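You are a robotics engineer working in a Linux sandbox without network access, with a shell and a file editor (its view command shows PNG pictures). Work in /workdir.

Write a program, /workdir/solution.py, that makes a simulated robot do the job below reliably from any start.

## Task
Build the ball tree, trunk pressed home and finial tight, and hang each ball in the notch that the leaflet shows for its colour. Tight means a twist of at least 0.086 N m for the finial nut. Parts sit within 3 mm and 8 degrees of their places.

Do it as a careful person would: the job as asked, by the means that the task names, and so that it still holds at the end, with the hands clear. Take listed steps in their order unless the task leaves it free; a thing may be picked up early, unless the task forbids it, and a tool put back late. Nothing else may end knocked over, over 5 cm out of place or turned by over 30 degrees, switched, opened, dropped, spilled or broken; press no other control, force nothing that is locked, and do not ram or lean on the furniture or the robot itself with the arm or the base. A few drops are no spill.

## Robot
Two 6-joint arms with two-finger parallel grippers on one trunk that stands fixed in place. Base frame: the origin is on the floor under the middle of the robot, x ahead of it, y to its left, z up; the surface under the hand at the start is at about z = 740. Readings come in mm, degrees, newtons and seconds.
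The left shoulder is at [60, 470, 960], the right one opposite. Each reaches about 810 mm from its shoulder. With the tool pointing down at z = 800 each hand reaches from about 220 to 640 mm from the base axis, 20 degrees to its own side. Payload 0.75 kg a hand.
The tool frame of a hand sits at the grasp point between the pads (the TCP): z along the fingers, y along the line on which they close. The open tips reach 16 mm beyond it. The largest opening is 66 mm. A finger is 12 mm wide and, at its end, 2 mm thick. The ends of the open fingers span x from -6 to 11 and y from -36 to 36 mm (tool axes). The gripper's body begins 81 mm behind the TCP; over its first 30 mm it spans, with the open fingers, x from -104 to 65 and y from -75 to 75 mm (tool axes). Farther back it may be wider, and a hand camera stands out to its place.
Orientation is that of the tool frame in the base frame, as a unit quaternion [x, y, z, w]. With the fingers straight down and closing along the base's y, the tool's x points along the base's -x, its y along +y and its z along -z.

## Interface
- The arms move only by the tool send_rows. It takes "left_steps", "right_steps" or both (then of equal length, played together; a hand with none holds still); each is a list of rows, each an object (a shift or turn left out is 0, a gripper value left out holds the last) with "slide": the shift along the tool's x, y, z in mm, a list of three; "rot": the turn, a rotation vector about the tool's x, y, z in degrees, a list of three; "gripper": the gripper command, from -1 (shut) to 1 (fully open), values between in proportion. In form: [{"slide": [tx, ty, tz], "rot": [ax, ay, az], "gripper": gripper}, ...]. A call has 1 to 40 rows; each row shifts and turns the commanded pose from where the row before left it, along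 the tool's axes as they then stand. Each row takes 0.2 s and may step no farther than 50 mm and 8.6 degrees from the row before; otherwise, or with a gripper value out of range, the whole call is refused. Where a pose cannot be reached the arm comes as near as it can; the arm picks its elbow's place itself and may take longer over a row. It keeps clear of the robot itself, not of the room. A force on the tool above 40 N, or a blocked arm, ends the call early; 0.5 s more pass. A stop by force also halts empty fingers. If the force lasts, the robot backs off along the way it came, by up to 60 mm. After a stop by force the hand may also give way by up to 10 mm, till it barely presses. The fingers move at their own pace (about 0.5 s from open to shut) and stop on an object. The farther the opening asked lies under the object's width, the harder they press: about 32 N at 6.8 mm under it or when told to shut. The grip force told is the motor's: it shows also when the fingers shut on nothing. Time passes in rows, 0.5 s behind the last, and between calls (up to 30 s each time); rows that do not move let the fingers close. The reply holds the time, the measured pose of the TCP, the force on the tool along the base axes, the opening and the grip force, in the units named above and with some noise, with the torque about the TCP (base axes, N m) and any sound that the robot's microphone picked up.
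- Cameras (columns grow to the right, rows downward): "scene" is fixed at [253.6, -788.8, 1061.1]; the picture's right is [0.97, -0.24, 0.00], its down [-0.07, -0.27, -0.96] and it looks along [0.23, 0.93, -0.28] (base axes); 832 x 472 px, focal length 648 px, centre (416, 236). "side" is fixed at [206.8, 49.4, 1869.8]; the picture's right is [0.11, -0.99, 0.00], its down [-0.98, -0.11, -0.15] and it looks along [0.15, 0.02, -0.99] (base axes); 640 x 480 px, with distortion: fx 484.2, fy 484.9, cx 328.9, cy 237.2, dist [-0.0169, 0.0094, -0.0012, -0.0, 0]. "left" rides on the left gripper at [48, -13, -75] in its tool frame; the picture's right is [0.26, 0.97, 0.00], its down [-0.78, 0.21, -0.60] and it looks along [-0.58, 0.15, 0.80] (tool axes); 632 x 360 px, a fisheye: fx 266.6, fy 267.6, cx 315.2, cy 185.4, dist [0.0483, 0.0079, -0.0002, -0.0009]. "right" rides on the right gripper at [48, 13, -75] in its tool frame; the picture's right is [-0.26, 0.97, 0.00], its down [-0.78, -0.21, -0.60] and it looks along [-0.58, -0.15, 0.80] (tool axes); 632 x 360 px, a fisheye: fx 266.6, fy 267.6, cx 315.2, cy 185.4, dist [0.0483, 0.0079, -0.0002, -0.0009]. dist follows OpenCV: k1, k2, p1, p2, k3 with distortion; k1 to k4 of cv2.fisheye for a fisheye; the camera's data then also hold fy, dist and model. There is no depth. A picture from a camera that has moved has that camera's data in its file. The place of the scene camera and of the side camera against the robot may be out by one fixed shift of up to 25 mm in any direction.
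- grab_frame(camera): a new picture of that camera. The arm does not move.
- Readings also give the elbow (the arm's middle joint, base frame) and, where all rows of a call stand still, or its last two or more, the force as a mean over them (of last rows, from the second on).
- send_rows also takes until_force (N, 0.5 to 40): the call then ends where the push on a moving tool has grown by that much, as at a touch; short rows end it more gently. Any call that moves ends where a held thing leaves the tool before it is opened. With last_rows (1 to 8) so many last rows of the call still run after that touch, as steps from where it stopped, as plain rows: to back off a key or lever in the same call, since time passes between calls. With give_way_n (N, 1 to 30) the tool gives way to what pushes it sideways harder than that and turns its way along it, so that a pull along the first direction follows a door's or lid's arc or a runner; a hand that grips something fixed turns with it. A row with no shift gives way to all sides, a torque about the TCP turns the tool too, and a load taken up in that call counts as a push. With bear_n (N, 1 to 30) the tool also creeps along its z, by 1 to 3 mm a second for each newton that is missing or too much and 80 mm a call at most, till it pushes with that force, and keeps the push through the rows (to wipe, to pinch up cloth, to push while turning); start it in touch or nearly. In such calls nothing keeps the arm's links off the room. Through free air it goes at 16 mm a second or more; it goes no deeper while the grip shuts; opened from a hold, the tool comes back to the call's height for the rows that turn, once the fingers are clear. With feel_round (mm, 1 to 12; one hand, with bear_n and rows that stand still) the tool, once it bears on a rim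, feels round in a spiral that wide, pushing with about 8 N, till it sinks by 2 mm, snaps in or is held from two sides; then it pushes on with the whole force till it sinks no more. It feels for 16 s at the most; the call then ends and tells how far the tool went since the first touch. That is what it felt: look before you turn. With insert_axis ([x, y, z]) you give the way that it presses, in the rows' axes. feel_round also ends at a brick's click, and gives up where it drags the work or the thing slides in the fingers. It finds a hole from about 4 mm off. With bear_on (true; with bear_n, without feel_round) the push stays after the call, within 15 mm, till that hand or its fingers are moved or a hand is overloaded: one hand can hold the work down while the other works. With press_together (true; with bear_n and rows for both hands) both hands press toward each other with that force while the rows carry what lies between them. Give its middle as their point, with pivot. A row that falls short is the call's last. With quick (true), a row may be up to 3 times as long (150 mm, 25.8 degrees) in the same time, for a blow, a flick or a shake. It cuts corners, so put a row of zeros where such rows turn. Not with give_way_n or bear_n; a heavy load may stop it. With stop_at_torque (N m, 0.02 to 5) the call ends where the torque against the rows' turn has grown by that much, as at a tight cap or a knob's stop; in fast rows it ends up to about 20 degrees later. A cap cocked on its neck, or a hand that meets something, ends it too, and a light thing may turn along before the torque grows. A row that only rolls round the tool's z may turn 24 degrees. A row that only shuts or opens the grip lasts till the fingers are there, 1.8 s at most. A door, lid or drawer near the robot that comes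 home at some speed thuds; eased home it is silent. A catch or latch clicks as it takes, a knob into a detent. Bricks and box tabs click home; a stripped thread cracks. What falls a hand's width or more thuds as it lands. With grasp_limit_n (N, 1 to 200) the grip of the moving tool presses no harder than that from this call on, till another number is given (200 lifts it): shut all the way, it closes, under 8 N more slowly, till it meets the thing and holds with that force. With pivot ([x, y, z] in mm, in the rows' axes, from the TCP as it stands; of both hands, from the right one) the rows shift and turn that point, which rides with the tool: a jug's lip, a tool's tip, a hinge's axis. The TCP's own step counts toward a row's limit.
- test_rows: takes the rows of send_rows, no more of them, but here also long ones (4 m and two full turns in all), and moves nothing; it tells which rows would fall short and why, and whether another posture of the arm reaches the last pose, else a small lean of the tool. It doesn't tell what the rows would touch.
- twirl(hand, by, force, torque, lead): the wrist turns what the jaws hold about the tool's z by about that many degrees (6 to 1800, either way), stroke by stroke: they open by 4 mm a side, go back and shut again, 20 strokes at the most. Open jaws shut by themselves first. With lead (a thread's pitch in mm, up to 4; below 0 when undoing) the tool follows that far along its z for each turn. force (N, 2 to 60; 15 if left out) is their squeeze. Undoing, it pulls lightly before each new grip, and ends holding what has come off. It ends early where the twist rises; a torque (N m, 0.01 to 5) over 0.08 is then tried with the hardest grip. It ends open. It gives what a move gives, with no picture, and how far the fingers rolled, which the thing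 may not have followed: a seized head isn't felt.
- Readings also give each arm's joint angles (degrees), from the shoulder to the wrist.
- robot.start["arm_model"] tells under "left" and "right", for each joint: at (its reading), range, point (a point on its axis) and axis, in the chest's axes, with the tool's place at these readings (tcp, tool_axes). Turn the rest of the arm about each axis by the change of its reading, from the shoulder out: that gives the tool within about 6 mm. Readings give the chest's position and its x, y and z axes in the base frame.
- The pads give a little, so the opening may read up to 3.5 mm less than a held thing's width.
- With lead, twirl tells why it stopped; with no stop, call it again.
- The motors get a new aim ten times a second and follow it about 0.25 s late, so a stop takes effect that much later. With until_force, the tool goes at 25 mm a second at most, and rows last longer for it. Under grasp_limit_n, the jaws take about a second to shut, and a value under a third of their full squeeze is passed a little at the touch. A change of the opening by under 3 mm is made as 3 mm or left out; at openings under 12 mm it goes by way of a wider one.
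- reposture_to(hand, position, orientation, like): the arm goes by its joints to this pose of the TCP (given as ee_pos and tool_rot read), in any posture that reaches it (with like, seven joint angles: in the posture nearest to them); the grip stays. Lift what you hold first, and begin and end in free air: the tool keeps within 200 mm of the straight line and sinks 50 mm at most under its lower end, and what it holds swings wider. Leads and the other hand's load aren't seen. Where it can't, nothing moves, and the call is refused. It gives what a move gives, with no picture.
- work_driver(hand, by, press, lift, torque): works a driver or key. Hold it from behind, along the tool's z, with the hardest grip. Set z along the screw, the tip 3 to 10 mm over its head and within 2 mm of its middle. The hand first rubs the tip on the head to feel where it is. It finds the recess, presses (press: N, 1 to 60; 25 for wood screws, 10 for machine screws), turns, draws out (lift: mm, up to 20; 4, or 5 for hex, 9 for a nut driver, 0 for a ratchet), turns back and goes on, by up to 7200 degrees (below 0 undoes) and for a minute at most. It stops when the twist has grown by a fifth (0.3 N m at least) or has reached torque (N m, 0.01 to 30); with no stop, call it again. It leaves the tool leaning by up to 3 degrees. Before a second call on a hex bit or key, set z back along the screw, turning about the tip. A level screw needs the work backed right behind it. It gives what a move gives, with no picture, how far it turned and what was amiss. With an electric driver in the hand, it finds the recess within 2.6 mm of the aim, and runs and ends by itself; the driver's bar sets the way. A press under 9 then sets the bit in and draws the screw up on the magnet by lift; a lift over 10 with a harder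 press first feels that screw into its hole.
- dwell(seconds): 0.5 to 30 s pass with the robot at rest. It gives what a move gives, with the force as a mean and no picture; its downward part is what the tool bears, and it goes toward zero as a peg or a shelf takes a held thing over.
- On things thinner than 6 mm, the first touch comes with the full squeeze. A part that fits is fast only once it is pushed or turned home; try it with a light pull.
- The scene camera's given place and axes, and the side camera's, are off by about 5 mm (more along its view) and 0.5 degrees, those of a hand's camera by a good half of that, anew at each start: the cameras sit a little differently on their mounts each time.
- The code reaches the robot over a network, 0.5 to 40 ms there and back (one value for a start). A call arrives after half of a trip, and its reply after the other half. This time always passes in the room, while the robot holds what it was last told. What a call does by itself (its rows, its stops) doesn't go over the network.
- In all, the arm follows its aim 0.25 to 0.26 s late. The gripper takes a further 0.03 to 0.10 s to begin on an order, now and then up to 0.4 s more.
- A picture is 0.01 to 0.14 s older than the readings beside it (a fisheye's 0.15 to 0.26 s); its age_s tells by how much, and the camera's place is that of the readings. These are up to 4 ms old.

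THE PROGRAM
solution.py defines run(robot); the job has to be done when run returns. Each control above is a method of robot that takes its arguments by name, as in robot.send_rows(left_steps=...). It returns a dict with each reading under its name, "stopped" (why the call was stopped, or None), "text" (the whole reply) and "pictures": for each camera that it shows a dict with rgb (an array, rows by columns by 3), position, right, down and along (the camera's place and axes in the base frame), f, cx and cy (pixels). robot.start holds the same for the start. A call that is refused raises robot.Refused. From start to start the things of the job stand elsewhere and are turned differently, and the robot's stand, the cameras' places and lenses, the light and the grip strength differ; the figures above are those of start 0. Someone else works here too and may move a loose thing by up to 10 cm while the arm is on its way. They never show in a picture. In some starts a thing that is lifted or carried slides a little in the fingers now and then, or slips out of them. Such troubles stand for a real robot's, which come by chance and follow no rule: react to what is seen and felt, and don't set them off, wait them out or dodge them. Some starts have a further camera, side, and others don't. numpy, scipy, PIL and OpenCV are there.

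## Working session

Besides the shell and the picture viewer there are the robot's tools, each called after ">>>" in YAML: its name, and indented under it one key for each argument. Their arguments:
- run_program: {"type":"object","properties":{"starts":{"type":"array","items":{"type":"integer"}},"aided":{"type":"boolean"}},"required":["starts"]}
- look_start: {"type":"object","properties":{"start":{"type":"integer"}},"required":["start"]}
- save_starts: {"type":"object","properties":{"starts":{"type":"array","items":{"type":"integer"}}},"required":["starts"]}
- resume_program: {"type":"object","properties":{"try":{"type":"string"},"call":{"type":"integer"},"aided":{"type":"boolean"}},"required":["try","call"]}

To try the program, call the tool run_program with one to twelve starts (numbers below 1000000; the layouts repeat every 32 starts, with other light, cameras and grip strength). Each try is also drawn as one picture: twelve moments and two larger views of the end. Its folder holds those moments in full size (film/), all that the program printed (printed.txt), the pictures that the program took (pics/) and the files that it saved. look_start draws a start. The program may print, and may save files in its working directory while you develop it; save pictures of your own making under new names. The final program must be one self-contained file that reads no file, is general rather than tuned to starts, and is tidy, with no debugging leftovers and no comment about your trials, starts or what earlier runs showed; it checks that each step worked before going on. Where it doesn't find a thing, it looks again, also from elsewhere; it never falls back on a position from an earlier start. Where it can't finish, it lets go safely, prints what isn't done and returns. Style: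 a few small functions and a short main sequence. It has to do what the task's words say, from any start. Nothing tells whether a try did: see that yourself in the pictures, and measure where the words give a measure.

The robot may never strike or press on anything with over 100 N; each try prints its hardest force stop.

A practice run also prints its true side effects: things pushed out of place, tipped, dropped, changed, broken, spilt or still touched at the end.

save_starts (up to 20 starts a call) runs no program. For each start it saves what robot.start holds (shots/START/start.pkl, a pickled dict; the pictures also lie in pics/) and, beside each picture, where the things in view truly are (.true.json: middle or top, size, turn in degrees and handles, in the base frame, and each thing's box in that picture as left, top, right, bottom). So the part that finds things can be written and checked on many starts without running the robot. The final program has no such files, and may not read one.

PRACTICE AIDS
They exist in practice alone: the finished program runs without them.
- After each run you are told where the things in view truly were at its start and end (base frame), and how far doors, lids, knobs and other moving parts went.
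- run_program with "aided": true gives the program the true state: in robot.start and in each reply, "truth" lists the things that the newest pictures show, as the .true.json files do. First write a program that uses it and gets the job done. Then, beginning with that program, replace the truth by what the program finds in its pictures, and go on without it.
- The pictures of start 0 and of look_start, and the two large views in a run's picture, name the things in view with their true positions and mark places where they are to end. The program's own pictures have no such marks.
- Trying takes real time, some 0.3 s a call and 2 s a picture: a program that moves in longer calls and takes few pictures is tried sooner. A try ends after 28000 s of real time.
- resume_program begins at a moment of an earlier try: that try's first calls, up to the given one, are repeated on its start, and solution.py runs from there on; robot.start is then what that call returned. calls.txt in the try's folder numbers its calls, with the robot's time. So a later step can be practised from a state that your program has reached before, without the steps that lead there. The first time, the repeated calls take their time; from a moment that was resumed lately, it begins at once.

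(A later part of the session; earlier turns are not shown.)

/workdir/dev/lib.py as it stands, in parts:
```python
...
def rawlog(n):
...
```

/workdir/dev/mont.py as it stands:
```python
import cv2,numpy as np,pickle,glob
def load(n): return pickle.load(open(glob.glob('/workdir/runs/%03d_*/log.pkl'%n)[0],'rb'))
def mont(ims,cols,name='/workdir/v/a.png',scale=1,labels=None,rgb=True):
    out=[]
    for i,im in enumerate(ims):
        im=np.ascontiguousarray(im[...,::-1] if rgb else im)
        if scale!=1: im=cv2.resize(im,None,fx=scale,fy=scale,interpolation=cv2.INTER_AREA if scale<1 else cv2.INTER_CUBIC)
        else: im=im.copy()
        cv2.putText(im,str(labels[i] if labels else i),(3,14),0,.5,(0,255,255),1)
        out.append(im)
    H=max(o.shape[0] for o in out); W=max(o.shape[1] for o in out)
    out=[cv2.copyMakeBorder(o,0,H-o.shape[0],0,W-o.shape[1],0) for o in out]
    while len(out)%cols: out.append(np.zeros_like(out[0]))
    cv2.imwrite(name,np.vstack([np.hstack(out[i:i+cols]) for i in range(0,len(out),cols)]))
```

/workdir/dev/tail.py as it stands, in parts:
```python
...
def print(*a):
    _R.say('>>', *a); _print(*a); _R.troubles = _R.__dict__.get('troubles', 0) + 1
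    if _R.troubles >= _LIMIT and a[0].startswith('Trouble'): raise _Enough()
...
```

```bash
cd /workdir; cat src/40_hand.py; cat dev/hung.py; python3 dev/hung.py 039
```

```text
# ---------------------------------------------------------------- moving a hand

LENS_AXES = np.array([[-.2551, .9669, -.0004], [-.7754, -.2048, -.5973], [-.5776, -.1521, .802]]).T
OPEN = 66.0
# Spheres (x, y, z, radius) that stand for a finger, counted from its inner face, and for the gripper's body.
FINGER = np.array([(x, r + z * (z < 0) / -9, z, r) for z, r, xs in (
    (15, 1.5, (0, 7.5)), (9, 2.5, (-1, 7.5)), (1, 4, (-2, 3, 8)), (-9, 6.5, (-3, 8)), (-21, 9, (-6, 9)),
    (-34, 11, (-10, 2, 15)), (-47, 11, (-14, 2, 20)), (-60, 12, (-8, 12))) for x in xs])
BODY = np.array([(x, y, -83, 17) for x in (-11, 11) for y in range(-63, 64, 18)]
                + [(32, 11, -78, 15), (50, 11, -76, 21), (-12, -8, -112, 32), (-12, 8, -112, 32), (-55, 0, -118, 27)]
                + [(x, y, -112, 25) for x in (-85, -108) for y in (-11, 11)] + [(0, 0, -155, 44), (0, 0, -200, 44)])
FOREARM_SPHERES = np.array([(0, 0, z, 45) for z in range(0, 300, 45)])
HEIGHTS = [0, 860, 900, 950, 1000, 1050, 1100, 1160, 1230]
Way = collections.namedtuple("Way", "worst total path height asides")


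class Hand:
    """An arm with its gripper and camera. Poses are true ones: the errors of the readings are taken out."""

    def __init__(self, robot, side):
        self.robot, self.side = robot, side
        self.mirror = np.array([1, -1 if side == "left" else 1, 1])
        self.lens = shift(self.mirror * [48.65, 12.47, -74.24]) @ frame(
            self.mirror * LENS_AXES[:, 2], self.mirror * LENS_AXES[:, 0] * self.mirror[1])
        self.errors = np.zeros(15)
        self.parts, self.grips, self.marks = [], None, []
        self.parked, self.snapped, self.table_tones = False, False, None
        self.read(robot.start)
        self.goal, self.origin, self.shunned, self.twists = self.pose, self.pose, [], itertools.cycle((0, 20, -20))
        self.sent, self.bias = forward(self.q - softness(self.q)[0]), np.eye(4)

    @property
    def command(self):
        """The commanded pose: the sum of all rows sent, corrected by what the readings have shown."""
        return self.bias @ self.sent

    @property
    def shoulder(self):
        return SHOULDER[self.side] + self.errors[6:9]

    @property
    def pose(self):
        return self.true_pose(self.q)

    @property
    def load(self):
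        return self.parts[0] if self.parts else None

    def true_pose(self, q):
        return shift(self.shoulder) @ forward(q + self.errors[:6])

    def true_lens(self):
        return put_at(turn(self.errors[12:]) @ self.lens, at(self.lens) + self.errors[9:12])

    def joints(self, poses):
        return backward(shift(-self.shoulder) @ poses) - self.errors[:6]

    def slack(self, poses):
        """By how many degrees the joints stay within their limits."""
        q = self.joints(poses)
        return np.minimum(q - JOINT_LOW, JOINT_HIGH - q).min(-1)

    def bearing(self, point):
        return heading(point - self.shoulder)

    def range(self, point):
        return norm((point - self.shoulder) * FLAT)

    def dislike(self, poses):
        """A cost for poses like those at which the present step has met trouble."""
        return sum(60 * np.exp(-np.square((poses - bad) / [.75, .75, .75, 90]).sum((-2, -1))) for bad in self.shunned)

    def clearance(self, poses, opening, room, spare=0, limit=25):
        """The least gap between the room and the arm. All but the fingers count as thicker by spare."""
        finger = FINGER + [0, opening / 2, 0, 0]
        elbow = shift(self.shoulder) @ elbow_pose(self.joints(poses) + self.errors[:6])
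        parts = ((poses, np.r_[finger, finger * [1, -1, 1, 1]], 0), (poses, BODY * np.r_[self.mirror, 1], spare),
                 (elbow, FOREARM_SPHERES, spare))
        return np.min([(room.distance(placed(pose, spheres[:, :3]), spheres[:, 3].max() + more + limit + room.DOUBT)
                        - spheres[:, 3] - more).min(-1) for pose, spheres, more in parts], 0).clip(None, limit)

    def gaps(self, poses, opening, room):
        """The least gap between the room and the arm with its load."""
        gaps = self.clearance(poses, opening, room)
        if self.load:
            gaps = np.minimum(gaps, room.distance(placed(poses @ self.load.local, self.load.bulk), 30).min(-1))
        return gaps

    def read(self, reply):
        self.reading = shift(reply[self.side + "_ee_pos"] - SHOULDER[self.side])
        self.reading[:3, :3] = Rotation.from_quat(reply[self.side + "_tool_rot"]).as_matrix()
        self.q = backward(self.reading)
        self.width = reply[self.side + "_grip_width"]
        self.force = np.array(reply[self.side + "_contact_force"])
        self.twist = reply[self.side + "_torque"] @ axis(self.reading, 2)
        self.snapped |= "snap" in (reply.get("heard") or "")

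    def play(self, rows, **options):
        try:
            reply = self.robot.send_rows(**{self.side + "_steps": rows}, **options)
        except self.robot.Refused as refusal:
            raise Trouble("a move was refused: %s" % refusal)
        self.read(reply)
        if reply["stopped"]:
            self.sent, self.bias = self.reading, np.eye(4)
            raise Trouble("the %s hand was stopped" % self.side)
        if "out of reach" in reply["text"]:
            self.sent, self.bias = forward(self.q - softness(self.q)[0]), np.eye(4)
            raise Trouble("the %s hand fell short" % self.side)
        for row in rows:
            self.sent = self.sent @ shift(row["slide"]) @ turn(row["rot"])

    def send(self, commands, opening=None, learn=True, **options):
        """Sends commanded poses as rows. The bias takes up half of what the arm then misses them by."""
        poses, expected = [self.command], self.q
        for command in commands:
            poses += list(between(poses[-1], command, 48, 8.3))
            expected = comes_to_rest(expected, command)
        steps = inverse(poses[:-1]) @ poses[1:]
        rows = [{"slide": at(step).tolist(), "rot": turn_vector(step).tolist()} for step in steps]
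        if opening is not None:
            rows[0]["gripper"] = float(np.clip(2 * opening / OPEN - 1, -1, 1))
        for i in range(0, len(rows), 40):
            self.play(rows[i:i + 40], **options)
        if learn:
            aim = backward(self.command)
            self.bias = forward(aim + .5 * np.clip(self.q - expected, -1.5, 1.5)) @ inverse(forward(aim)) @ self.bias

    def track(self, path, opening=None):
        """Follows joint readings, each commanded ahead by the friction that will hold it back."""
        q, way, commands = self.q, np.zeros(6), []
        for i, goal in enumerate(path):
            ahead = path[min(i + 2, len(path) - 1)] - q
            way = np.where(abs(ahead) > .12, np.sign(ahead), way)
            sag, friction = softness(goal)
            commands.append(forward(goal - sag + way * friction))
            q = goal
        self.send(commands + commands[-1:], opening)

    def line(self, *poses, step=20):
        """Moves straight through the poses."""
        path = np.concatenate([between(a, b, step) for a, b in zip((self.pose,) + poses, poses)])
        if self.slack(path).min() < -3:
            raise Trouble("the %s hand cannot reach there" % self.side)
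        self.track(self.joints(path))

    def nudge(self, goal, point=0 * Z):
        """Moves a point of the tool toward a goal near by, by a shift alone, which is finer than a turn."""
        command = self.command
        for _ in range(30):
            miss = goal - placed(self.true_pose(comes_to_rest(self.q, command)), point)
            if norm(miss) > .05:
                command = shift(.6 * miss) @ command
        self.send(between(self.command, command, 4))

    def trim(self, goal, point=0 * Z):
        for _ in range(4):
            if norm(placed(self.pose, point) - goal) > 1:
                self.nudge(goal, point)

    def ease(self, bias):
        """Stops pressing on what the tool has touched since it had this bias."""
        self.bias = bias
        self.nudge(at(self.pose))

    def creep(self, start, goal, pace, point=0 * Z):
        """Steps a point of the tool along a line, to its end or until it is stuck. Returns the length that is left."""
        back, bias = unit(start - goal), self.bias
        left = [(placed(self.pose, point) - goal) @ back]
        while left[-1] > .7:
            if len(left) > 4 and left[-5] - left[-1] < 1.5 or len(left) > 1 and self.force @ back > 24:
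                self.ease(bias)
                break
            self.nudge(goal + back * max(left[-1] - pace, 0), point)
            left.append((placed(self.pose, point) - goal) @ back)
        return left[-1]

    def raised(self, q, height):
        """Joint readings like these that have the TCP at least about this high."""
        pose = self.true_pose(q)
        wrist = placed(pose, -Z * WRIST) - self.shoulder + Z * max(height - at(pose)[2], 0)
        reach = min(norm(wrist * FLAT), np.sqrt(max(590 ** 2 - wrist[2] ** 2, 1)))
        arm = self.joints(shift(self.shoulder + unit(wrist * FLAT) * reach + Z * (wrist[2] + WRIST)))[:3]
        pitch = q[4] + (q[1:3] - arm[1:]).sum() * np.cos(np.radians(q[3]))
        return np.clip(np.r_[arm, q[3], pitch, q[5]], JOINT_LOW, JOINT_HIGH)

    def judge(self, end, height, asides, opening, room):
        """A path that swerves by the asides next to its ends, and by how much it comes too close to the room."""
        up, down = ([q, aside] + [self.raised(aside, level) for level in (height - 200, height - 100, height)]
                    for q, aside in zip((self.q, end), np.clip([self.q, end] + asides, JOINT_LOW, JOINT_HIGH)))
        stops = np.array(up + down[::-1])
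        path = np.concatenate([np.linspace(a, b, int(max(abs(b - a) / [4, 3, 4, 7, 7, 7])) + 2)
                               for a, b in zip(stops, stops[1:]) if abs(b - a).max() > .5] + [stops[-1:]])
        poses = self.true_pose(np.insert(path, range(1, len(path)), (path[1:] + path[:-1]) / 2, 0))
        gaps = self.gaps(poses, opening, room)
        wanted = np.minimum(*[gaps[i] - 2 + .1 * norm(at(poses) - at(poses[i])) for i in (0, -1)]).clip(None, 22)
        return Way((wanted - gaps).max(), (wanted - gaps).clip(0).sum(), path, height, asides)

    def travel(self, goal, room, opening=None):
        """Goes to a pose by the lowest way that is free. If none is, its ends and its height are varied at random."""
        end, wide, random = self.joints(goal), max(opening or 0, self.width), np.random.default_rng(0)
        self.goal, self.parked, ways = goal, False, []
        for height in HEIGHTS:
            ways.append(self.judge(end, height, np.zeros((2, 6)), wide, room))
            if ways[-1].worst < 0:
                break
        for k in range(240):
            best = min(ways, key=lambda way: way.worst + .1 * way.total)
            if best.worst < k / 30:
                break
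            asides = np.where([[k % 3 == 0], [k % 3 == 1]], random.normal(0, [5, 5, 7, 9, 9, 9], (2, 6)), best.asides)
            ways.append(self.judge(end, random.choice(HEIGHTS) if k % 3 == 2 else best.height, asides, wide, room))
        if best.worst > 14:
            raise Trouble("the %s hand finds no free way" % self.side)
        self.track(best.path, opening)

    def grip(self, opening, force=200):
        self.send([self.command] * 3, opening, learn=False, grasp_limit_n=force)

    def release(self, opening):
        """Opens the fingers, only a little at first, so that a load settles between them."""
        if self.load:
            self.grip(self.width + 5)
            self.load.give_to(None)
        self.grip(opening)

    def look(self):
        self.read(self.robot.dwell(seconds=.5))
        return View(self.robot.grab_frame(camera=self.side)["pictures"][self.side], self)

    def facing(self, target, turns, distance):
        """The poses with these orientations from which the camera sees the target between the fingers."""
        sight = unit([-.36, -self.mirror[1] * .12, .92])
        return shift(target) @ turns @ shift(-at(self.lens) - np.multiply.outer(distance, sight))

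    def park(self, room):
        bearing = 15 if self.side == "left" else -10
        place = self.shoulder * FLAT + placed(about(Z, bearing), [260, 0, 1090])
        self.travel(put_at(downward(bearing), place), room)
        self.parked = True

    def viewpoint(self, target, room, others=()):
        """A free pose near by that shows the target from the side, and not as the other views do."""
        turns = downward(self.bearing(target) + np.arange(0, 360, 20), (0, 15, 30, 45), (0, 60, -60))
        poses = np.concatenate([self.facing(target, turns, distance) for distance in (175, 215, 270)])
        poses = poses[self.slack(poses) > 3]
        sights = placed(poses, at(self.lens)) - target
        cost = (abs(self.joints(poses) - self.q) @ [.3, .3, .3, .1, .1, .1] + .4 * norm(sights)
                + abs(angle(sights, Z) - 38) + self.dislike(poses))
        for view in others:
            cost += 2 * np.maximum(45 - angle(sights, view.eye - target), 0)
        lines = target + np.multiply.outer(np.arange(60, 160, 10), unit(sights))
        free = (self.clearance(poses, OPEN, room) > 22) & (room.distance(lines).min(0) > 2)
        if not free.any():
            raise Trouble("the %s hand gets no view of it" % self.side)
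        return poses[free][cost[free].argmin()]
import sys; sys.path.insert(0,'/workdir/dev')
from lib import *
import lib,re
out=[]
for d in sorted(glob.glob('/workdir/runs/%s_start*'%sys.argv[1])):
    n=(int(d.split('/')[-1][:3]),int(d.split('start')[1])); L=rawlog(n); lib._LOGS.clear(); T={}
    st=[k['state'] for name,k,r in L if name=='note' and 'state' in k]
    if not st: continue
    st=st[-1]; fr=[r['truth'] for name,k,r in L if name=='grab_frame' and r.get('truth')][-4:]
    H=[Thing(KINDS[k],loc) for k,_,loc,_ in st['things']]
    for t,(_,ho,_,_) in zip(H,st['things']):
        if isinstance(ho,int): t.holder=H[ho]
    row=[]
    for t in H:
        if t.kind in BALL_KINDS and t.holder:
            U=[u for f in fr[::-1] for u in f]; c=placed(t.pose,-27*Z)
            u=min([u for u in U if u['name']==t.kind.name],key=lambda u:norm(u['centre']-c)//15,default=None); a=min([u for u in U if 'notched' in u['name']],key=lambda u:abs(u['centre'][2]-at(t.holder.pose)[2])//15)
            if not u or norm(u['centre']-c)>20: continue
            o=placed(about(Z,-a['yaw']),np.array(u['centre'])-a['centre']); w=lambda y:(y+90)%180-90
            row.append('%+.0f,%+.0f,%+.0f y%+d(%+d) t%d(%d)'%(abs(o[0])-(70 if abs(o[0])<96 else 122),o[1],o[2]+38,w(u['yaw']-a['yaw']),w(heading(axis(t.local,0))),u['tilt'],t.tilt))
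    print(n[1],' | '.join(row))
33 -2,+1,+0 y-1(+0) t3(1) | -2,+0,+0 y+1(+1) t0(0) | -2,-0,+0 y+0(-1) t1(1) | -1,+1,+0 y-1(-1) t2(1) | -1,-3,+0 y-1(-3) t5(5) | -0,+2,+0 y-1(-1) t4(3) | -1,-0,+0 y+0(+2) t1(1) | -0,-1,+0 y+0(+0) t3(2)
34 -1,-1,+0 y-2(-3) t1(0) | -1,+1,+0 y-1(+0) t3(3) | -1,-1,+0 y-1(-1) t2(1) | -1,+0,+0 y+0(+0) t2(1) | -1,-1,+0 y+2(+3) t5(5) | +0,+1,+0 y+0(+2) t4(4) | +0,+1,+0 y+0(-2) t0(1) | -2,+1,+0 y+0(-2) t1(0)
54 +0,-3,+0 y+7(+6) t5(2) | +1,+1,+0 y-1(-1) t2(1) | -1,-1,+0 y+0(+1) t1(0) | -0,+0,+0 y-1(-1) t0(1) | -0,-2,+0 y-6(+0) t5(5) | +1,+0,+0 y+1(+0) t2(1) | +1,-3,+0 y+0(+1) t6(5) | -1,-1,+0 y+0(-2) t2(2)
59 -1,+2,+0 y-2(+0) t2(2) | +1,+1,+0 y+0(-3) t1(1) | -0,+1,+0 y-1(+0) t1(0) | -1,-1,+0 y-1(-3) t4(2) | +0,+1,+0 y+1(+3) t1(1) | +1,+2,+0 y+0(+0) t5(3) | -1,-0,+0 y-2(+0) t2(2) | -1,+1,+0 y+0(+0) t2(2)
60 -1,+0,+0 y-1(-2) t0(1) | -1,-0,+0 y+1(+0) t2(1) | -1,+2,+0 y+0(-2) t4(3) | -0,+0,+0 y+1(+2) t0(0) | -1,+1,+0 y+2(+5) t0(0) | +1,-1,+0 y+1(+0) t3(1) | -1,+0,+0 y-1(-1) t0(0) | +0,+0,+0 y+0(-2) t4(3)
61 -2,-0,+0 y-2(-4) t2(3) | -1,+1,+0 y+0(+1) t4(4) | -1,-0,+0 y+0(-1) t3(2) | +0,-1,+0 y-1(-2) t0(1) | +1,-1,+0 y-4(+0) t4(4) | -1,-1,+0 y-1(-2) t4(4) | +1,-1,+0 y-1(-1) t0(2) | +0,+1,+0 y+0(+2) t0(0)
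62 
63 -0,+1,+0 y+0(-3) t0(0) | -1,+2,+0 y-1(+0) t5(4) | +0,-1,+0 y-1(+0) t0(1) | -0,+1,+0 y+0(+0) t1(1) | -2,-2,+0 y+1(+3) t5(1) | -1,+0,+0 y+1(+1) t0(0) | -0,-1,+0 y-1(-2) t3(2) | -1,+0,+0 y+0(+0) t1(0)
```

```bash
cd /workdir; sed -n 1,40p src/30_outlines.py; sed -n 1,150p src/60_plan.py; python3 - <<'E'
import sys; sys.path.insert(0,'/workdir/dev')
from lib import *
L=rawlog((39,60)); fr=[r['truth'] for name,k,r in L if name=='grab_frame' and r.get('truth')]
for u in fr[-1][:30]:
    if 'ball' in u['name']: print(u); break
print(len(L), sum(n!='note' for n,_,_ in L), len(fr))
E
```

```text
# ---------------------------------------------------------------- outlines of the parts
# An outline is an array with a row for each point: place, tangent, outward direction and kind of edge.

WOOD, HOLE, BRASS, ANY, BY_FINGER = range(5)
BASE_HIGH, BOARD_HIGH, BLOCK_HIGH, HUB_HIGH, BEAD_HIGH = 28, 20, 26, 14, 32
TENON, COLLAR, SHANK_TOP, STUD_TOP = 20, 96, 186, 199
BALL, RING, RING_BORE, RING_UP, TAIL = 21, 15, 13.3, 40, 29
BOARD_HOLES = np.array([[x, y, 0] for x in (-102, -34, 34, 102) for y in (-36, 36)])
NUT_PROFILE = [(12, 0), (13.5, 3), (13.5, 13), (12.3, 21), (7.5, 29), (.5, 35)]


def outline(points, tangent, outward, kind):
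    shape = points.shape
    return np.c_[points, np.broadcast_to(tangent, shape), np.broadcast_to(outward, shape), np.full(shape[0], kind)]


def moved(rows, pose):
    return np.c_[placed(pose, rows[:, :3]), rows[:, 3:6] @ pose[:3, :3].T, rows[:, 6:9] @ pose[:3, :3].T, rows[:, 9]]


def segment(a, b, outward, kind, step):
    n = max(2, int(norm(b - a) / step))
    return outline(a + np.outer(np.arange(1, n + 1) / (n + 1), b - a), unit(b - a), outward, kind)


def circle(centre, radius, kind, n):
    out = spokes(n)
    return outline(centre + out * radius, np.cross(Z, out), -out if kind == HOLE else out, kind)


def square_hole(z, half):
    return np.concatenate([segment(Z * z + half * (a - b), Z * z + half * (a + b), -a, HOLE, 1.2)
                           for a, b in ((X, Y), (Y, X), (-X, Y), (-Y, X))])


def box(low, high, eye, step):
    corners = np.array([low, high], float)
    seen = np.array([eye < corners[0], eye > corners[1]])


# ---------------------------------------------------------------- planning a move

APPROACH, LIFT = 45, 32
LOWER_ARM, LOWER_BEAD, UPPER_ARM, UPPER_BEAD, NUT_LOOSE, NUT_TIGHT = 103, 126, 149, 172, 207, 201.5
ALL_ROUND = np.arange(0, 360, 7.5)


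class Grips:
    """Tool poses, in a thing's frame, that pinch it at a point along one of some lines, so deep in the fingers.

    A heavy thing needs the elbow bent: in a stretched arm its friction reads as a force, which stops the move.
    """

    def __init__(self, point, lines, depth, width, opening, force=200, cost=0, swings=ALL_ROUND, off_centre=2, bend=0):
        across = frame(np.array(lines, float), -Z + 1e-3 * X) @ about(X, 90) @ about(Y, 90)
        self.poses = product(shift(point), across, about(Y, swings), shift([-off_centre, 0, -depth]))
        self.point, self.width, self.opening = point, width, opening
        self.force, self.cost, self.bend = force, cost, bend


def ring_lines(rolls):
    return np.concatenate([axis(about(X, rolls), 1) * side for side in (-1, 1)])


SHANK_GRIPS = Grips(Z * 130, spokes(4), 6, 10, 36)
PRESS_GRIPS = Grips(Z * 135, spokes(4), 6, 10, 36, swings=range(-16, 17, 8))
SHALLOW_SHANK_GRIPS = Grips(Z * 110, spokes(4), 12, 10, 36, cost=30)
BARE_TREE_GRIPS = Grips(Z * 135, spokes(4), 6, 10, 36, swings=range(-32, 33, 8), bend=72)
HALF_TREE_GRIPS = Grips(Z * 175, spokes(4), 6, 10, 36, swings=range(-32, 33, 8), bend=72)
TREE_GRIPS = Grips(Z * UPPER_BEAD, spokes(24), 6, 40, 58, swings=range(-24, 25, 8), bend=72)
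# By the number of parts on the base. A tree whose top bead is loose cannot be carried.
CARRYING_GRIPS = {1: BARE_TREE_GRIPS, 2: HALF_TREE_GRIPS, 3: HALF_TREE_GRIPS, 4: HALF_TREE_GRIPS, 6: TREE_GRIPS}
HUB_GRIPS = Grips(Z * 2, [Y, -Y], 11.5, 26, 44)
SLANTED_HUB_GRIPS = Grips(Z * 3, axis(about(X, [-16, -8, 8, 16, 164, 172, 188, 196]), 1), 14, 26, 38, cost=30)
BEAD_GRIPS = Grips(0 * Z, spokes(24), 6, 40, 58)
NUT_GRIPS = Grips(0 * Z, spokes(24), 8, 26, 44)
NUT_END_GRIPS = Grips(Z * 3.5, [Z, -Z], 13, 35, 48, cost=20)
NUT_TOP_GRIPS = Grips(0 * Z, spokes(24), 8, 26, 44, swings=0, off_centre=0)
RING_GRIPS = Grips(0 * Z, ring_lines([-30, -15, 0, 15, 30]), 6, 29.5, 46, 16)
SHALLOW_RING_GRIPS = Grips(0 * Z, ring_lines([-30, -15, 0, 15, 30]), 12, 29.5, 46, 16, cost=30)
SPHERE_GRIPS = Grips(-Z * RING_UP, axis(product(about(Z, range(0, 360, 15)), about(Y, range(-60, 61, 20))), 0),
                     7, 42, 58, 20, cost=10)
HANDLES = {TRUNK: [SHANK_GRIPS, SHALLOW_SHANK_GRIPS], ARM: [HUB_GRIPS, SLANTED_HUB_GRIPS], BEAD: [BEAD_GRIPS],
           NUT: [NUT_GRIPS, NUT_END_GRIPS], **dict.fromkeys(BALL_KINDS, [RING_GRIPS, SHALLOW_RING_GRIPS, SPHERE_GRIPS])}


class Places:
    """Poses at which a thing may be let go: any of the sites, in the holder's frame, with any of the turns.

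    The entry lists offsets from the site, in its frame, through which the lead point of the thing comes in, in steps
    as long as the paces. The second offset is the mouth. The thing may be stopped only within the leeway of an offset.
    If the holder keeps the thing, the place is its seat.
    """

    def __init__(self, holder, sites, turns, entry, handles, costs=0, lead=0 * Z, leeway=8, paces=(6, 2.5, 9),
                 keeps=True):
        self.holder, self.sites, self.turns, self.entry = holder, product(sites), product(turns), np.array(entry, float)
        self.handles, self.lead, self.leeway, self.paces, self.keeps = handles, lead, leeway, paces, keeps and holder
        self.costs = np.broadcast_to(costs, (len(self.sites), len(self.turns)))

    def site(self, index):
        return (self.holder.pose if self.holder else np.eye(4)) @ self.sites[index]

    def way_in(self, index, tool):
        """The poses along the entry for a tool pose that is given in the site's frame."""
        return self.site(index)[..., None, :, :] @ shift(self.entry) @ tool[..., None, :, :]


Plan = collections.namedtuple("Plan", "cost hand grips grip places site turn")


def lean_cost(poses):
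    return np.interp(angle(axis(poses, 2), -Z), [0, 38, 61, 72], [0, 15, 48, 120], right=np.inf)


def effort(hand, poses, grips):
    """How awkward the poses are for a hand; infinite where it cannot reach."""
    slack, stretch = hand.slack(poses), np.maximum(grips.bend - hand.joints(poses)[..., 2], 0)
    costs = lean_cost(poses) + 1.5 * np.maximum(18 - slack, 0) + 1.5 * stretch + hand.dislike(poses)
    return np.where(slack > .5, costs, np.inf)


def free_along(hand, paths, opening, room):
    """The least gap along each path of poses; negative where a path is blocked."""
    gaps = np.full(len(paths), 6.0)
    for k in range(paths.shape[1]):
        alive = gaps > 0
        gaps[alive] = np.minimum(gaps[alive], hand.clearance(paths[alive, k], opening, room, 3, 6) - 1)
    return gaps


def way_out(thing):
    """The shifts that take a thing out of where it is."""
    if not thing.seat:
        return np.array([Z * LIFT])
    places, index = thing.seat
    out = placed(places.site(index), places.entry[0]) - at(thing.pose)
    return np.array([out * Z, out])


def grip_costs(hand, pose, grips, room, exits=np.zeros((0, 3))):
    """The cost of each grip on a thing at this pose; infinite where the hand cannot come in and leave."""
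    tools = pose @ grips.poses
    costs = effort(hand, tools, grips)
    alive = np.isfinite(costs)
    backs = tools[alive, None] @ shift(np.outer([0, 15, 30, APPROACH], -Z))
    gaps = free_along(hand, backs, grips.opening, room)
    paths = np.concatenate([backs, shift(exits) @ tools[alive, None]], 1)
    costs[alive] = np.where(gaps > 0, effort(hand, paths, grips).max(1) + grips.cost + 6 - gaps, np.inf)
    return costs


def best_put(scene, thing, hand, grips, holds, hold_costs, places):
    """The cheapest plan that takes a thing to one of the places with one of the given holds, or None."""
    tools = places.turns @ holds[:, None]
    hopes = (hold_costs[:, None] + places.costs.min(0) + lean_cost(tools)).ravel()
    count = min(np.isfinite(hopes).sum(), 200_000 // len(places.sites))
    g, m = np.unravel_index(np.argsort(hopes)[:count], tools.shape[:2])
    n, k = np.nonzero(np.isfinite(places.costs[:, m]))
    g, m = g[k], m[k]
    ends = places.site(n) @ tools[g, m]
    efforts = effort(hand, ends, grips)
    costs = hold_costs[g] + places.costs[n, m] + efforts + .03 * abs(hand.joints(ends) - hand.q).sum(-1)
    host = [part for part in places.holder.family if part.kind not in BALL_KINDS] if places.holder else []
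    room, load_room = scene.room(thing.family), scene.room(thing.family + host, floor=0)
    order = np.argsort(costs)[:np.isfinite(costs).sum()]
    for i in np.array_split(order, len(order) // 150 + 1):
        paths = places.way_in(n[i], tools[g[i], m[i]])
        backs = paths[:, -1:] @ shift(np.outer([0, 20, APPROACH], -Z))
        costs[i] += effort(hand, np.concatenate([paths, backs], 1), grips).max(1) - efforts[i]
        gaps = free_along(hand, backs, grips.opening, room)
        alive = (gaps > 0) & np.isfinite(costs[i])
        i, paths, gaps = i[alive], paths[alive], gaps[alive]
        steps = np.concatenate([paths[:, 1:], paths[:, 1:] / 2 + paths[:, :-1] / 2, paths[:, :1]], 1)
        gaps = np.minimum(gaps, free_along(hand, steps, grips.width, room))
        loads = placed(paths @ inverse(holds[g[i]])[:, None], thing.bulk)
        gaps = np.minimum(gaps, load_room.distance(loads, 12).min((1, 2), initial=6) - 1)
        if (gaps > 0).any():
            totals = np.where(gaps > 0, costs[i] + 6 - gaps, np.inf)
            j = totals.argmin()
            return Plan(totals[j], hand, grips, holds[g[i[j]]], places, n[i[j]], places.turns[m[i[j]]])


def plan_move(scene, thing, places):
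    """The cheapest plan that takes a thing to the places, with its present grip if it is held; or None."""
    plans = []
    for hand, grips in itertools.product(scene.hands, places.handles):
        if thing.holder is hand and hand.grips is grips:
{'name': 'red ball', 'centre': [497.0, 346.0, 833.0], 'size': [42.0, 42.0, 84.0], 'yaw': -148.0, 'tilt': 0, 'foot_top_z': [791.0, 875.0]}
1686 1427 198
```

```bash
cd /workdir; cat dev/lib.py; tail -32 runs/039_start60/out.txt | cut -c1-170
```

```text
import glob,pickle,time,sys,os,json
for _f in sorted(glob.glob('/workdir/src/*.py')): exec(compile(open(_f).read(),_f,'exec'))
from mont import mont
np.set_printoptions(suppress=True,precision=1,linewidth=200)
class Logged:
    def __init__(s,robot):
        s._r=robot; s.start=robot.start; s.Refused=robot.Refused; s._f=open('log.pk','wb'); s.n=0; s._w('start',{},robot.start); s.truth=robot.start.get('truth'); s.out=open('out.txt','w'); s.t=0
    def _w(s,name,k,r):
        r=dict(r); r['pictures']={c:dict(p,rgb=cv2.imencode('.png',p['rgb'])[1]) for c,p in r['pictures'].items()}
        pickle.dump((name,k,r),s._f); s._f.flush()
    def note(s,**k): pickle.dump(('note',k,{}),s._f)
    def say(s,*a): print('[%d]'%s.n,*a,file=s.out,flush=True)
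    def __getattr__(s,name):
        def call(**k):
            r=getattr(s._r,name)(**k); s.n+=1; s._w(name,k,r); s.truth=r.get('truth') or s.truth; s.t=r.get('time',s.t)
            if r.get('stopped'): s.say('STOP',r['stopped'])
            return r
        return call
def rundir(n): return glob.glob('/workdir/runs/%03d_*'%n)[0] if isinstance(n,int) else '/workdir/runs/%03d_start%d'%n
def loadlog(n):
    out=[]
    with open(rundir(n)+'/log.pk','rb') as f:
        while True:
            try: n,k,r=pickle.load(f)
            except EOFError: return out
            for p in r.get('pictures',{}).values(): p['rgb']=cv2.imdecode(p['rgb'],1)
            out.append((n,k,r))
class Stub: pass
def views(n,cal=True):
    L=loadlog(n); rb=Stub(); rb.start=L[0][2]; H={h:Hand(rb,h) for h in SHOULDER}; out=[]; tag=''; last=L[0][2]; i=0
    for name,k,r in L[1:]:
        if name=='note':
            if 'cal' in k and cal: H[k['h']].errors=k['cal']
            tag=k.get('tag',tag); continue
        i+=1
        if name=='grab_frame':
            c=k['camera']; pic=r['pictures'][c]; v=View(pic,H[c])
            v.pic=pic; v.tag=tag; v.truth=r.get('truth'); v.last=last; v.n=i; v.cam=c; out.append(v)
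        elif 'time' in r: last=r
    for v in out: v.place()
    return out
def overlay(v,items,scale=2,crop=None):
    im=cv2.resize(v.rgb.clip(0,255).astype(np.uint8),None,fx=scale,fy=scale,interpolation=cv2.INTER_CUBIC); U=[]
    for shape,pose in items:
        uv=v.project(placed(pose,shape(placed(inverse(pose),v.eye))[:,:3])); U.append(uv)
        for u in uv: cv2.circle(im,tuple(np.round(((u+.5)*scale-.5)*8).astype(int).clip(-99999,99999).tolist()),5,(255,0,255),-1,cv2.LINE_AA,3)
    if crop:
        U=np.concatenate(U); lo=np.clip(U.min(0)-crop,0,[600,330]); hi=np.maximum(U.max(0)+crop,lo+20); a=(lo*scale).astype(int); b=(hi*scale).astype(int); im=im[a[1]:b[1],a[0]:b[0]]
    return im
def rect(v,o,a,b,ra,rb,s=8,grid=5):
    A=np.arange(ra[0]*s,ra[1]*s)/s; B=np.arange(rb[1]*s,rb[0]*s,-1)/s
    P=np.array(o,float)+A[None,:,None]*np.array(a)+B[:,None,None]*np.array(b)
    im=cv2.remap(v.pic['rgb'],v.project(P).astype(np.float32),None,cv2.INTER_CUBIC)
    for x in range(int(np.ceil(ra[0]/grid))*grid,ra[1],grid):
        for y in range(int(np.ceil(rb[0]/grid))*grid,rb[1],grid): cv2.circle(im,(int((x-ra[0])*s),int((rb[1]-y)*s)),2 if x%(4*grid)==0 and y%(4*grid)==0 else 1,(255,0,255) if x and y else (0,255,0),-1)
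    return im
def brief(T,*names):
    return '; '.join('%s %s y%d t%d'%(t['name'],np.int_(t['centre']),t['yaw'],t['tilt']) for t in T or [] if any(n in t['name'] for n in names))
def show(p): return '%s x%.1f z(%.0f>%.1f)'%(at(p),heading(axis(p,0)),heading(axis(p,2)),angle(axis(p,2),Z))
TRUTH0=json.load(open('/workdir/truth0.json'))
def true_things(T):
    """things at their true poses (lying balls: the sphere only roughly)"""
    out=[]
    for t in T:
        n=t['name']; c=np.array(t['centre']); R=about(Z,t['yaw'])
        if n=='tree base': out.append(Thing(BASE,shift(c+Z*14)@R))
        if n=='ball board': out.append(Thing(BOARD,shift(c+Z*10)@R@about(Z,90)))
        if n=='tree trunk':
            out.append(Thing(TRUNK,shift(c-Z*90)@R))
            if c[2]<857: out.append(Thing(BLOCK,shift(c-Z*90)@R))
        if n=='notched arm': out.append(Thing(ARM,shift(c)@R))
        if n=='green bead': out.append(Thing(BEAD,shift(c)@R))
        if n=='finial nut': out.append(Thing(NUT,shift(c)@R@about(Y,t['tilt'])@shift(-Z*3.5)))
        if n.endswith(' ball'):
            R=R@(about(X,t['tilt']) if 80<t['tilt']<104 else about(Y,t['tilt'])); out.append(Thing(BALLS[n.split()[0]],shift(c)@R@shift(Z*27)))
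    return out
class Replay:
    """answers the first n calls from a log, then hands over to the robot"""
    def __init__(s,log,n,robot=None):
        s.L=[l for l in loadlog(log) if l[0]!='note']; s.start=s.L[0][2]; s.n=n; s.i=0; s.robot=robot; s.Refused=robot.Refused if robot else KeyError; s.warned=False
    def __getattr__(s,name):
        def call(**k):
            if s.i>=s.n:
                if s.robot is None: raise SystemExit('log ends')
                return getattr(s.robot,name)(**k)
            s.i+=1; n,k0,r=s.L[s.i]
            if n!=name: raise SystemExit('call %d differs: %s, was %s'%(s.i,name,n))
            if repr(k)!=repr(k0) and not s.warned: s.warned=True; print('call %d has other arguments'%s.i)
            return r
        return call
LOGS=[(23,0),(23,13)]+[(24,s) for s in (1,2,5,9,14,15,17,23,25,28)]
def calviews(n):
    V=views(n); C=pickle.load(open('/workdir/dev/cal.pk','rb'))
    for v in V: v.hand.errors=C[n[1],v.cam].copy(); v.place()
    return V,true_things(TRUTH0[str(n[1])])
def logged_survey(n):
    V,T=calviews(n); S=[v for v in V if v.tag in('survey','cal')]
    for h in SHOULDER:
        vs=[v for v in S if v.cam==h]; learn_table_tones(vs[0].hand,vs)
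    return V,S,T
KINDS={k.name:k for k in [BASE,BOARD,BLOCK,TRUNK,ARM,BEAD,NUT]+BALL_KINDS}
_LOGS={}
def rawlog(n):
    if n not in _LOGS:
        out=[]
        with open(rundir(n)+'/log.pk','rb') as f:
            while True:
                try: out.append(pickle.load(f))
                except (EOFError,pickle.UnpicklingError): break
        _LOGS[n]=out
    return _LOGS[n]
def frame_at(n,call):
    """the scene as the program knew it just before the picture of this call (or the next one)"""
    L=rawlog(n); rb=Stub(); rb.start=L[0][2]; sc=Scene.__new__(Scene); sc.hands=[Hand(rb,h) for h in SHOULDER]; sc.stale=False; i=0; last=L[0][2]
    for name,k,r in L[1:]:
        if name=='note':
            if 'top' in k: sc.top,sc.walls=k['top'],k['walls']
            if 'state' in k: st=k['state']
            i=k.get('offset',i)
            continue
        i+=1
        if name!='grab_frame': last=r if 'left_ee_pos' in r else last; continue
        if i>=call: break
    H={h.side:h for h in sc.hands}
    for h,d in zip(sc.hands,st['hands']): h.errors=d['errors']; h.table_tones=d['tones']; h.grips=globals().get(d['grips'][0]) if d['grips'] else None; h.read(last)
    sc.things=T=[Thing(KINDS[k_],loc) for k_,_,loc,_ in st['things']]
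    for t,(_,ho,_,rest) in zip(T,st['things']):
        t.rest=rest
        if ho is not None: t.holder=H[ho] if isinstance(ho,str) else T[ho]; t.holder.parts.append(t)
    sc.base,sc.board,sc.block,sc.trunk=[[t for t in T if t.kind is k_][0] for k_ in (BASE,BOARD,BLOCK,TRUNK)]
    c=k['camera']; pic=dict(r['pictures'][c]); pic['rgb']=cv2.imdecode(pic['rgb'],1); v=View(pic,H[c]); v.pic=pic; v.truth=r.get('truth'); v.n=i
    return sc,v
def shots(n,calls,scale=1,cols=2,marks=True):
    ims=[];lab=[]
    for c in calls:
        sc,v=frame_at(n if not isinstance(c,tuple) else (n,c[0]),c if not isinstance(c,tuple) else c[1]); lab.append(str(c))
        im=cv2.resize(v.pic['rgb'],None,fx=scale,fy=scale,interpolation=cv2.INTER_CUBIC)
        for t in sc.things if marks else []:
            for u in v.project(placed(t.pose,t.kind.shape(placed(inverse(t.pose),v.eye))[:,:3])): cv2.circle(im,tuple(np.round((u+.5)*scale-.5).astype(int).clip(-9999,9999).tolist()),0,(255,0,255),-1)
        ims.append(im)
    mont(ims,cols,labels=lab)
[1364 2107s]    locate yellow ball 0.69 [417.8 670.8 808.6] x136 z(148>0)
[1364 2107s]    share 0.78
[1364 2107s]   examined yellow ball true-10-3+0 y-45 t0
[1364 2107s]  PICK yellow ball left RING_GRIPS cost7 lean0>0 to arm [386.6 415.1 904.4] x-58 z(67>0)
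[1367 2115s]    sight yellow ball 0.52/1.0 0.52/1.0 [-0.2 -0.1 -0.5] 1.1deg 
[1374 2123s]    creep [ 0.5  0.6 -0.5] n6 [-4.6 -2.8  0.5] 
[1378 2128s]    load 0.69 max0.74/16 [-0.6 -0.2 -0. ] 1.7deg w30.0 true-11-3+2 y-45 t1
[1378 2128s]   picked true-11-3+2 y-45 t1
[1378 2128s]  PUT yellow ball left RING_GRIPS cost5 lean1>2 to arm [386.6 415.1 904.4] x122 z(67>0)
[1382 2134s]    load 0.78 max0.92/2 [-0.1  0.3 -0.2] 0.6deg w30.0 true-11-3+1 y-58 t1
[1385 2136s]    load 0.79 max0.96/2 [-0.1 -0.   0.3] 0.1deg w30.0 true-12-3+1 y-58 t0
[1388 2138s]    load 0.78 max0.95/2 [ 0.1  0.2 -0.3] 0.3deg w30.0 true-12-2+0 y-59 t1
[1388 2138s]    sight arm 0.56/0.6 0.58/0.3 [-0.1 -0.6  0.6] 0.3deg 
[1388 2138s]    aimed 0.55/79 [-0.3  0.2  1.5] yaw-0.2 dy -1 -0 +0
[1395 2146s]    creep [-0.2  0.3 -0.4] n5 [-3.8  1.3 -1.4] 
[1398 2149s]    creep [-0.4 -0.3 -0.3] n3 [-4.2  0.9  0.3] 
[1402 2152s]    creep [-0.6  0.2 -0.6] n4 [0.3 0.4 1.4] 
[1412 2165s]    locate base 0.41 [449.7 310.  768. ] x22 z(-143>0)
[1412 2165s]    sight base 0.62/0.8 0.56/0.8 [-0. -0.  0.] 0.2deg 
[1412 2165s]    found base [ 1.  -0.8 -0.3] 0.5deg true-11-2-1 y34 t0
[1412 2165s]    entry 0.56 [ 1.4 -0.2  1.2]
[1412 2165s]    share 0.80
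[1412 2165s]   examined yellow ball true-12-3-0 y-59 t4
[1424 2194s]    locate base 0.59 [450.7 310.8 767.9] x67 z(75>0)
[1424 2194s]    sight base 0.63/0.6 0.80/0.9 [ 0.1  0.1 -0.1] 0.1deg 
[1424 2194s]    found base [ 0.4  0.2 -0.1] 0.4deg true-11-2-0 y34 t0
[1424 2194s]    entry 0.62 [0.5 0.1 0.7]
[1424 2194s]    share 0.68
[1424 2194s]   examined cream ball true-11-2-1 y33 t4
[1424 2194s] >> The tree is built and all balls hang.
[1424 2194s] STAND_DOWN  cpu336
[1426 2207s] END cpu336
```

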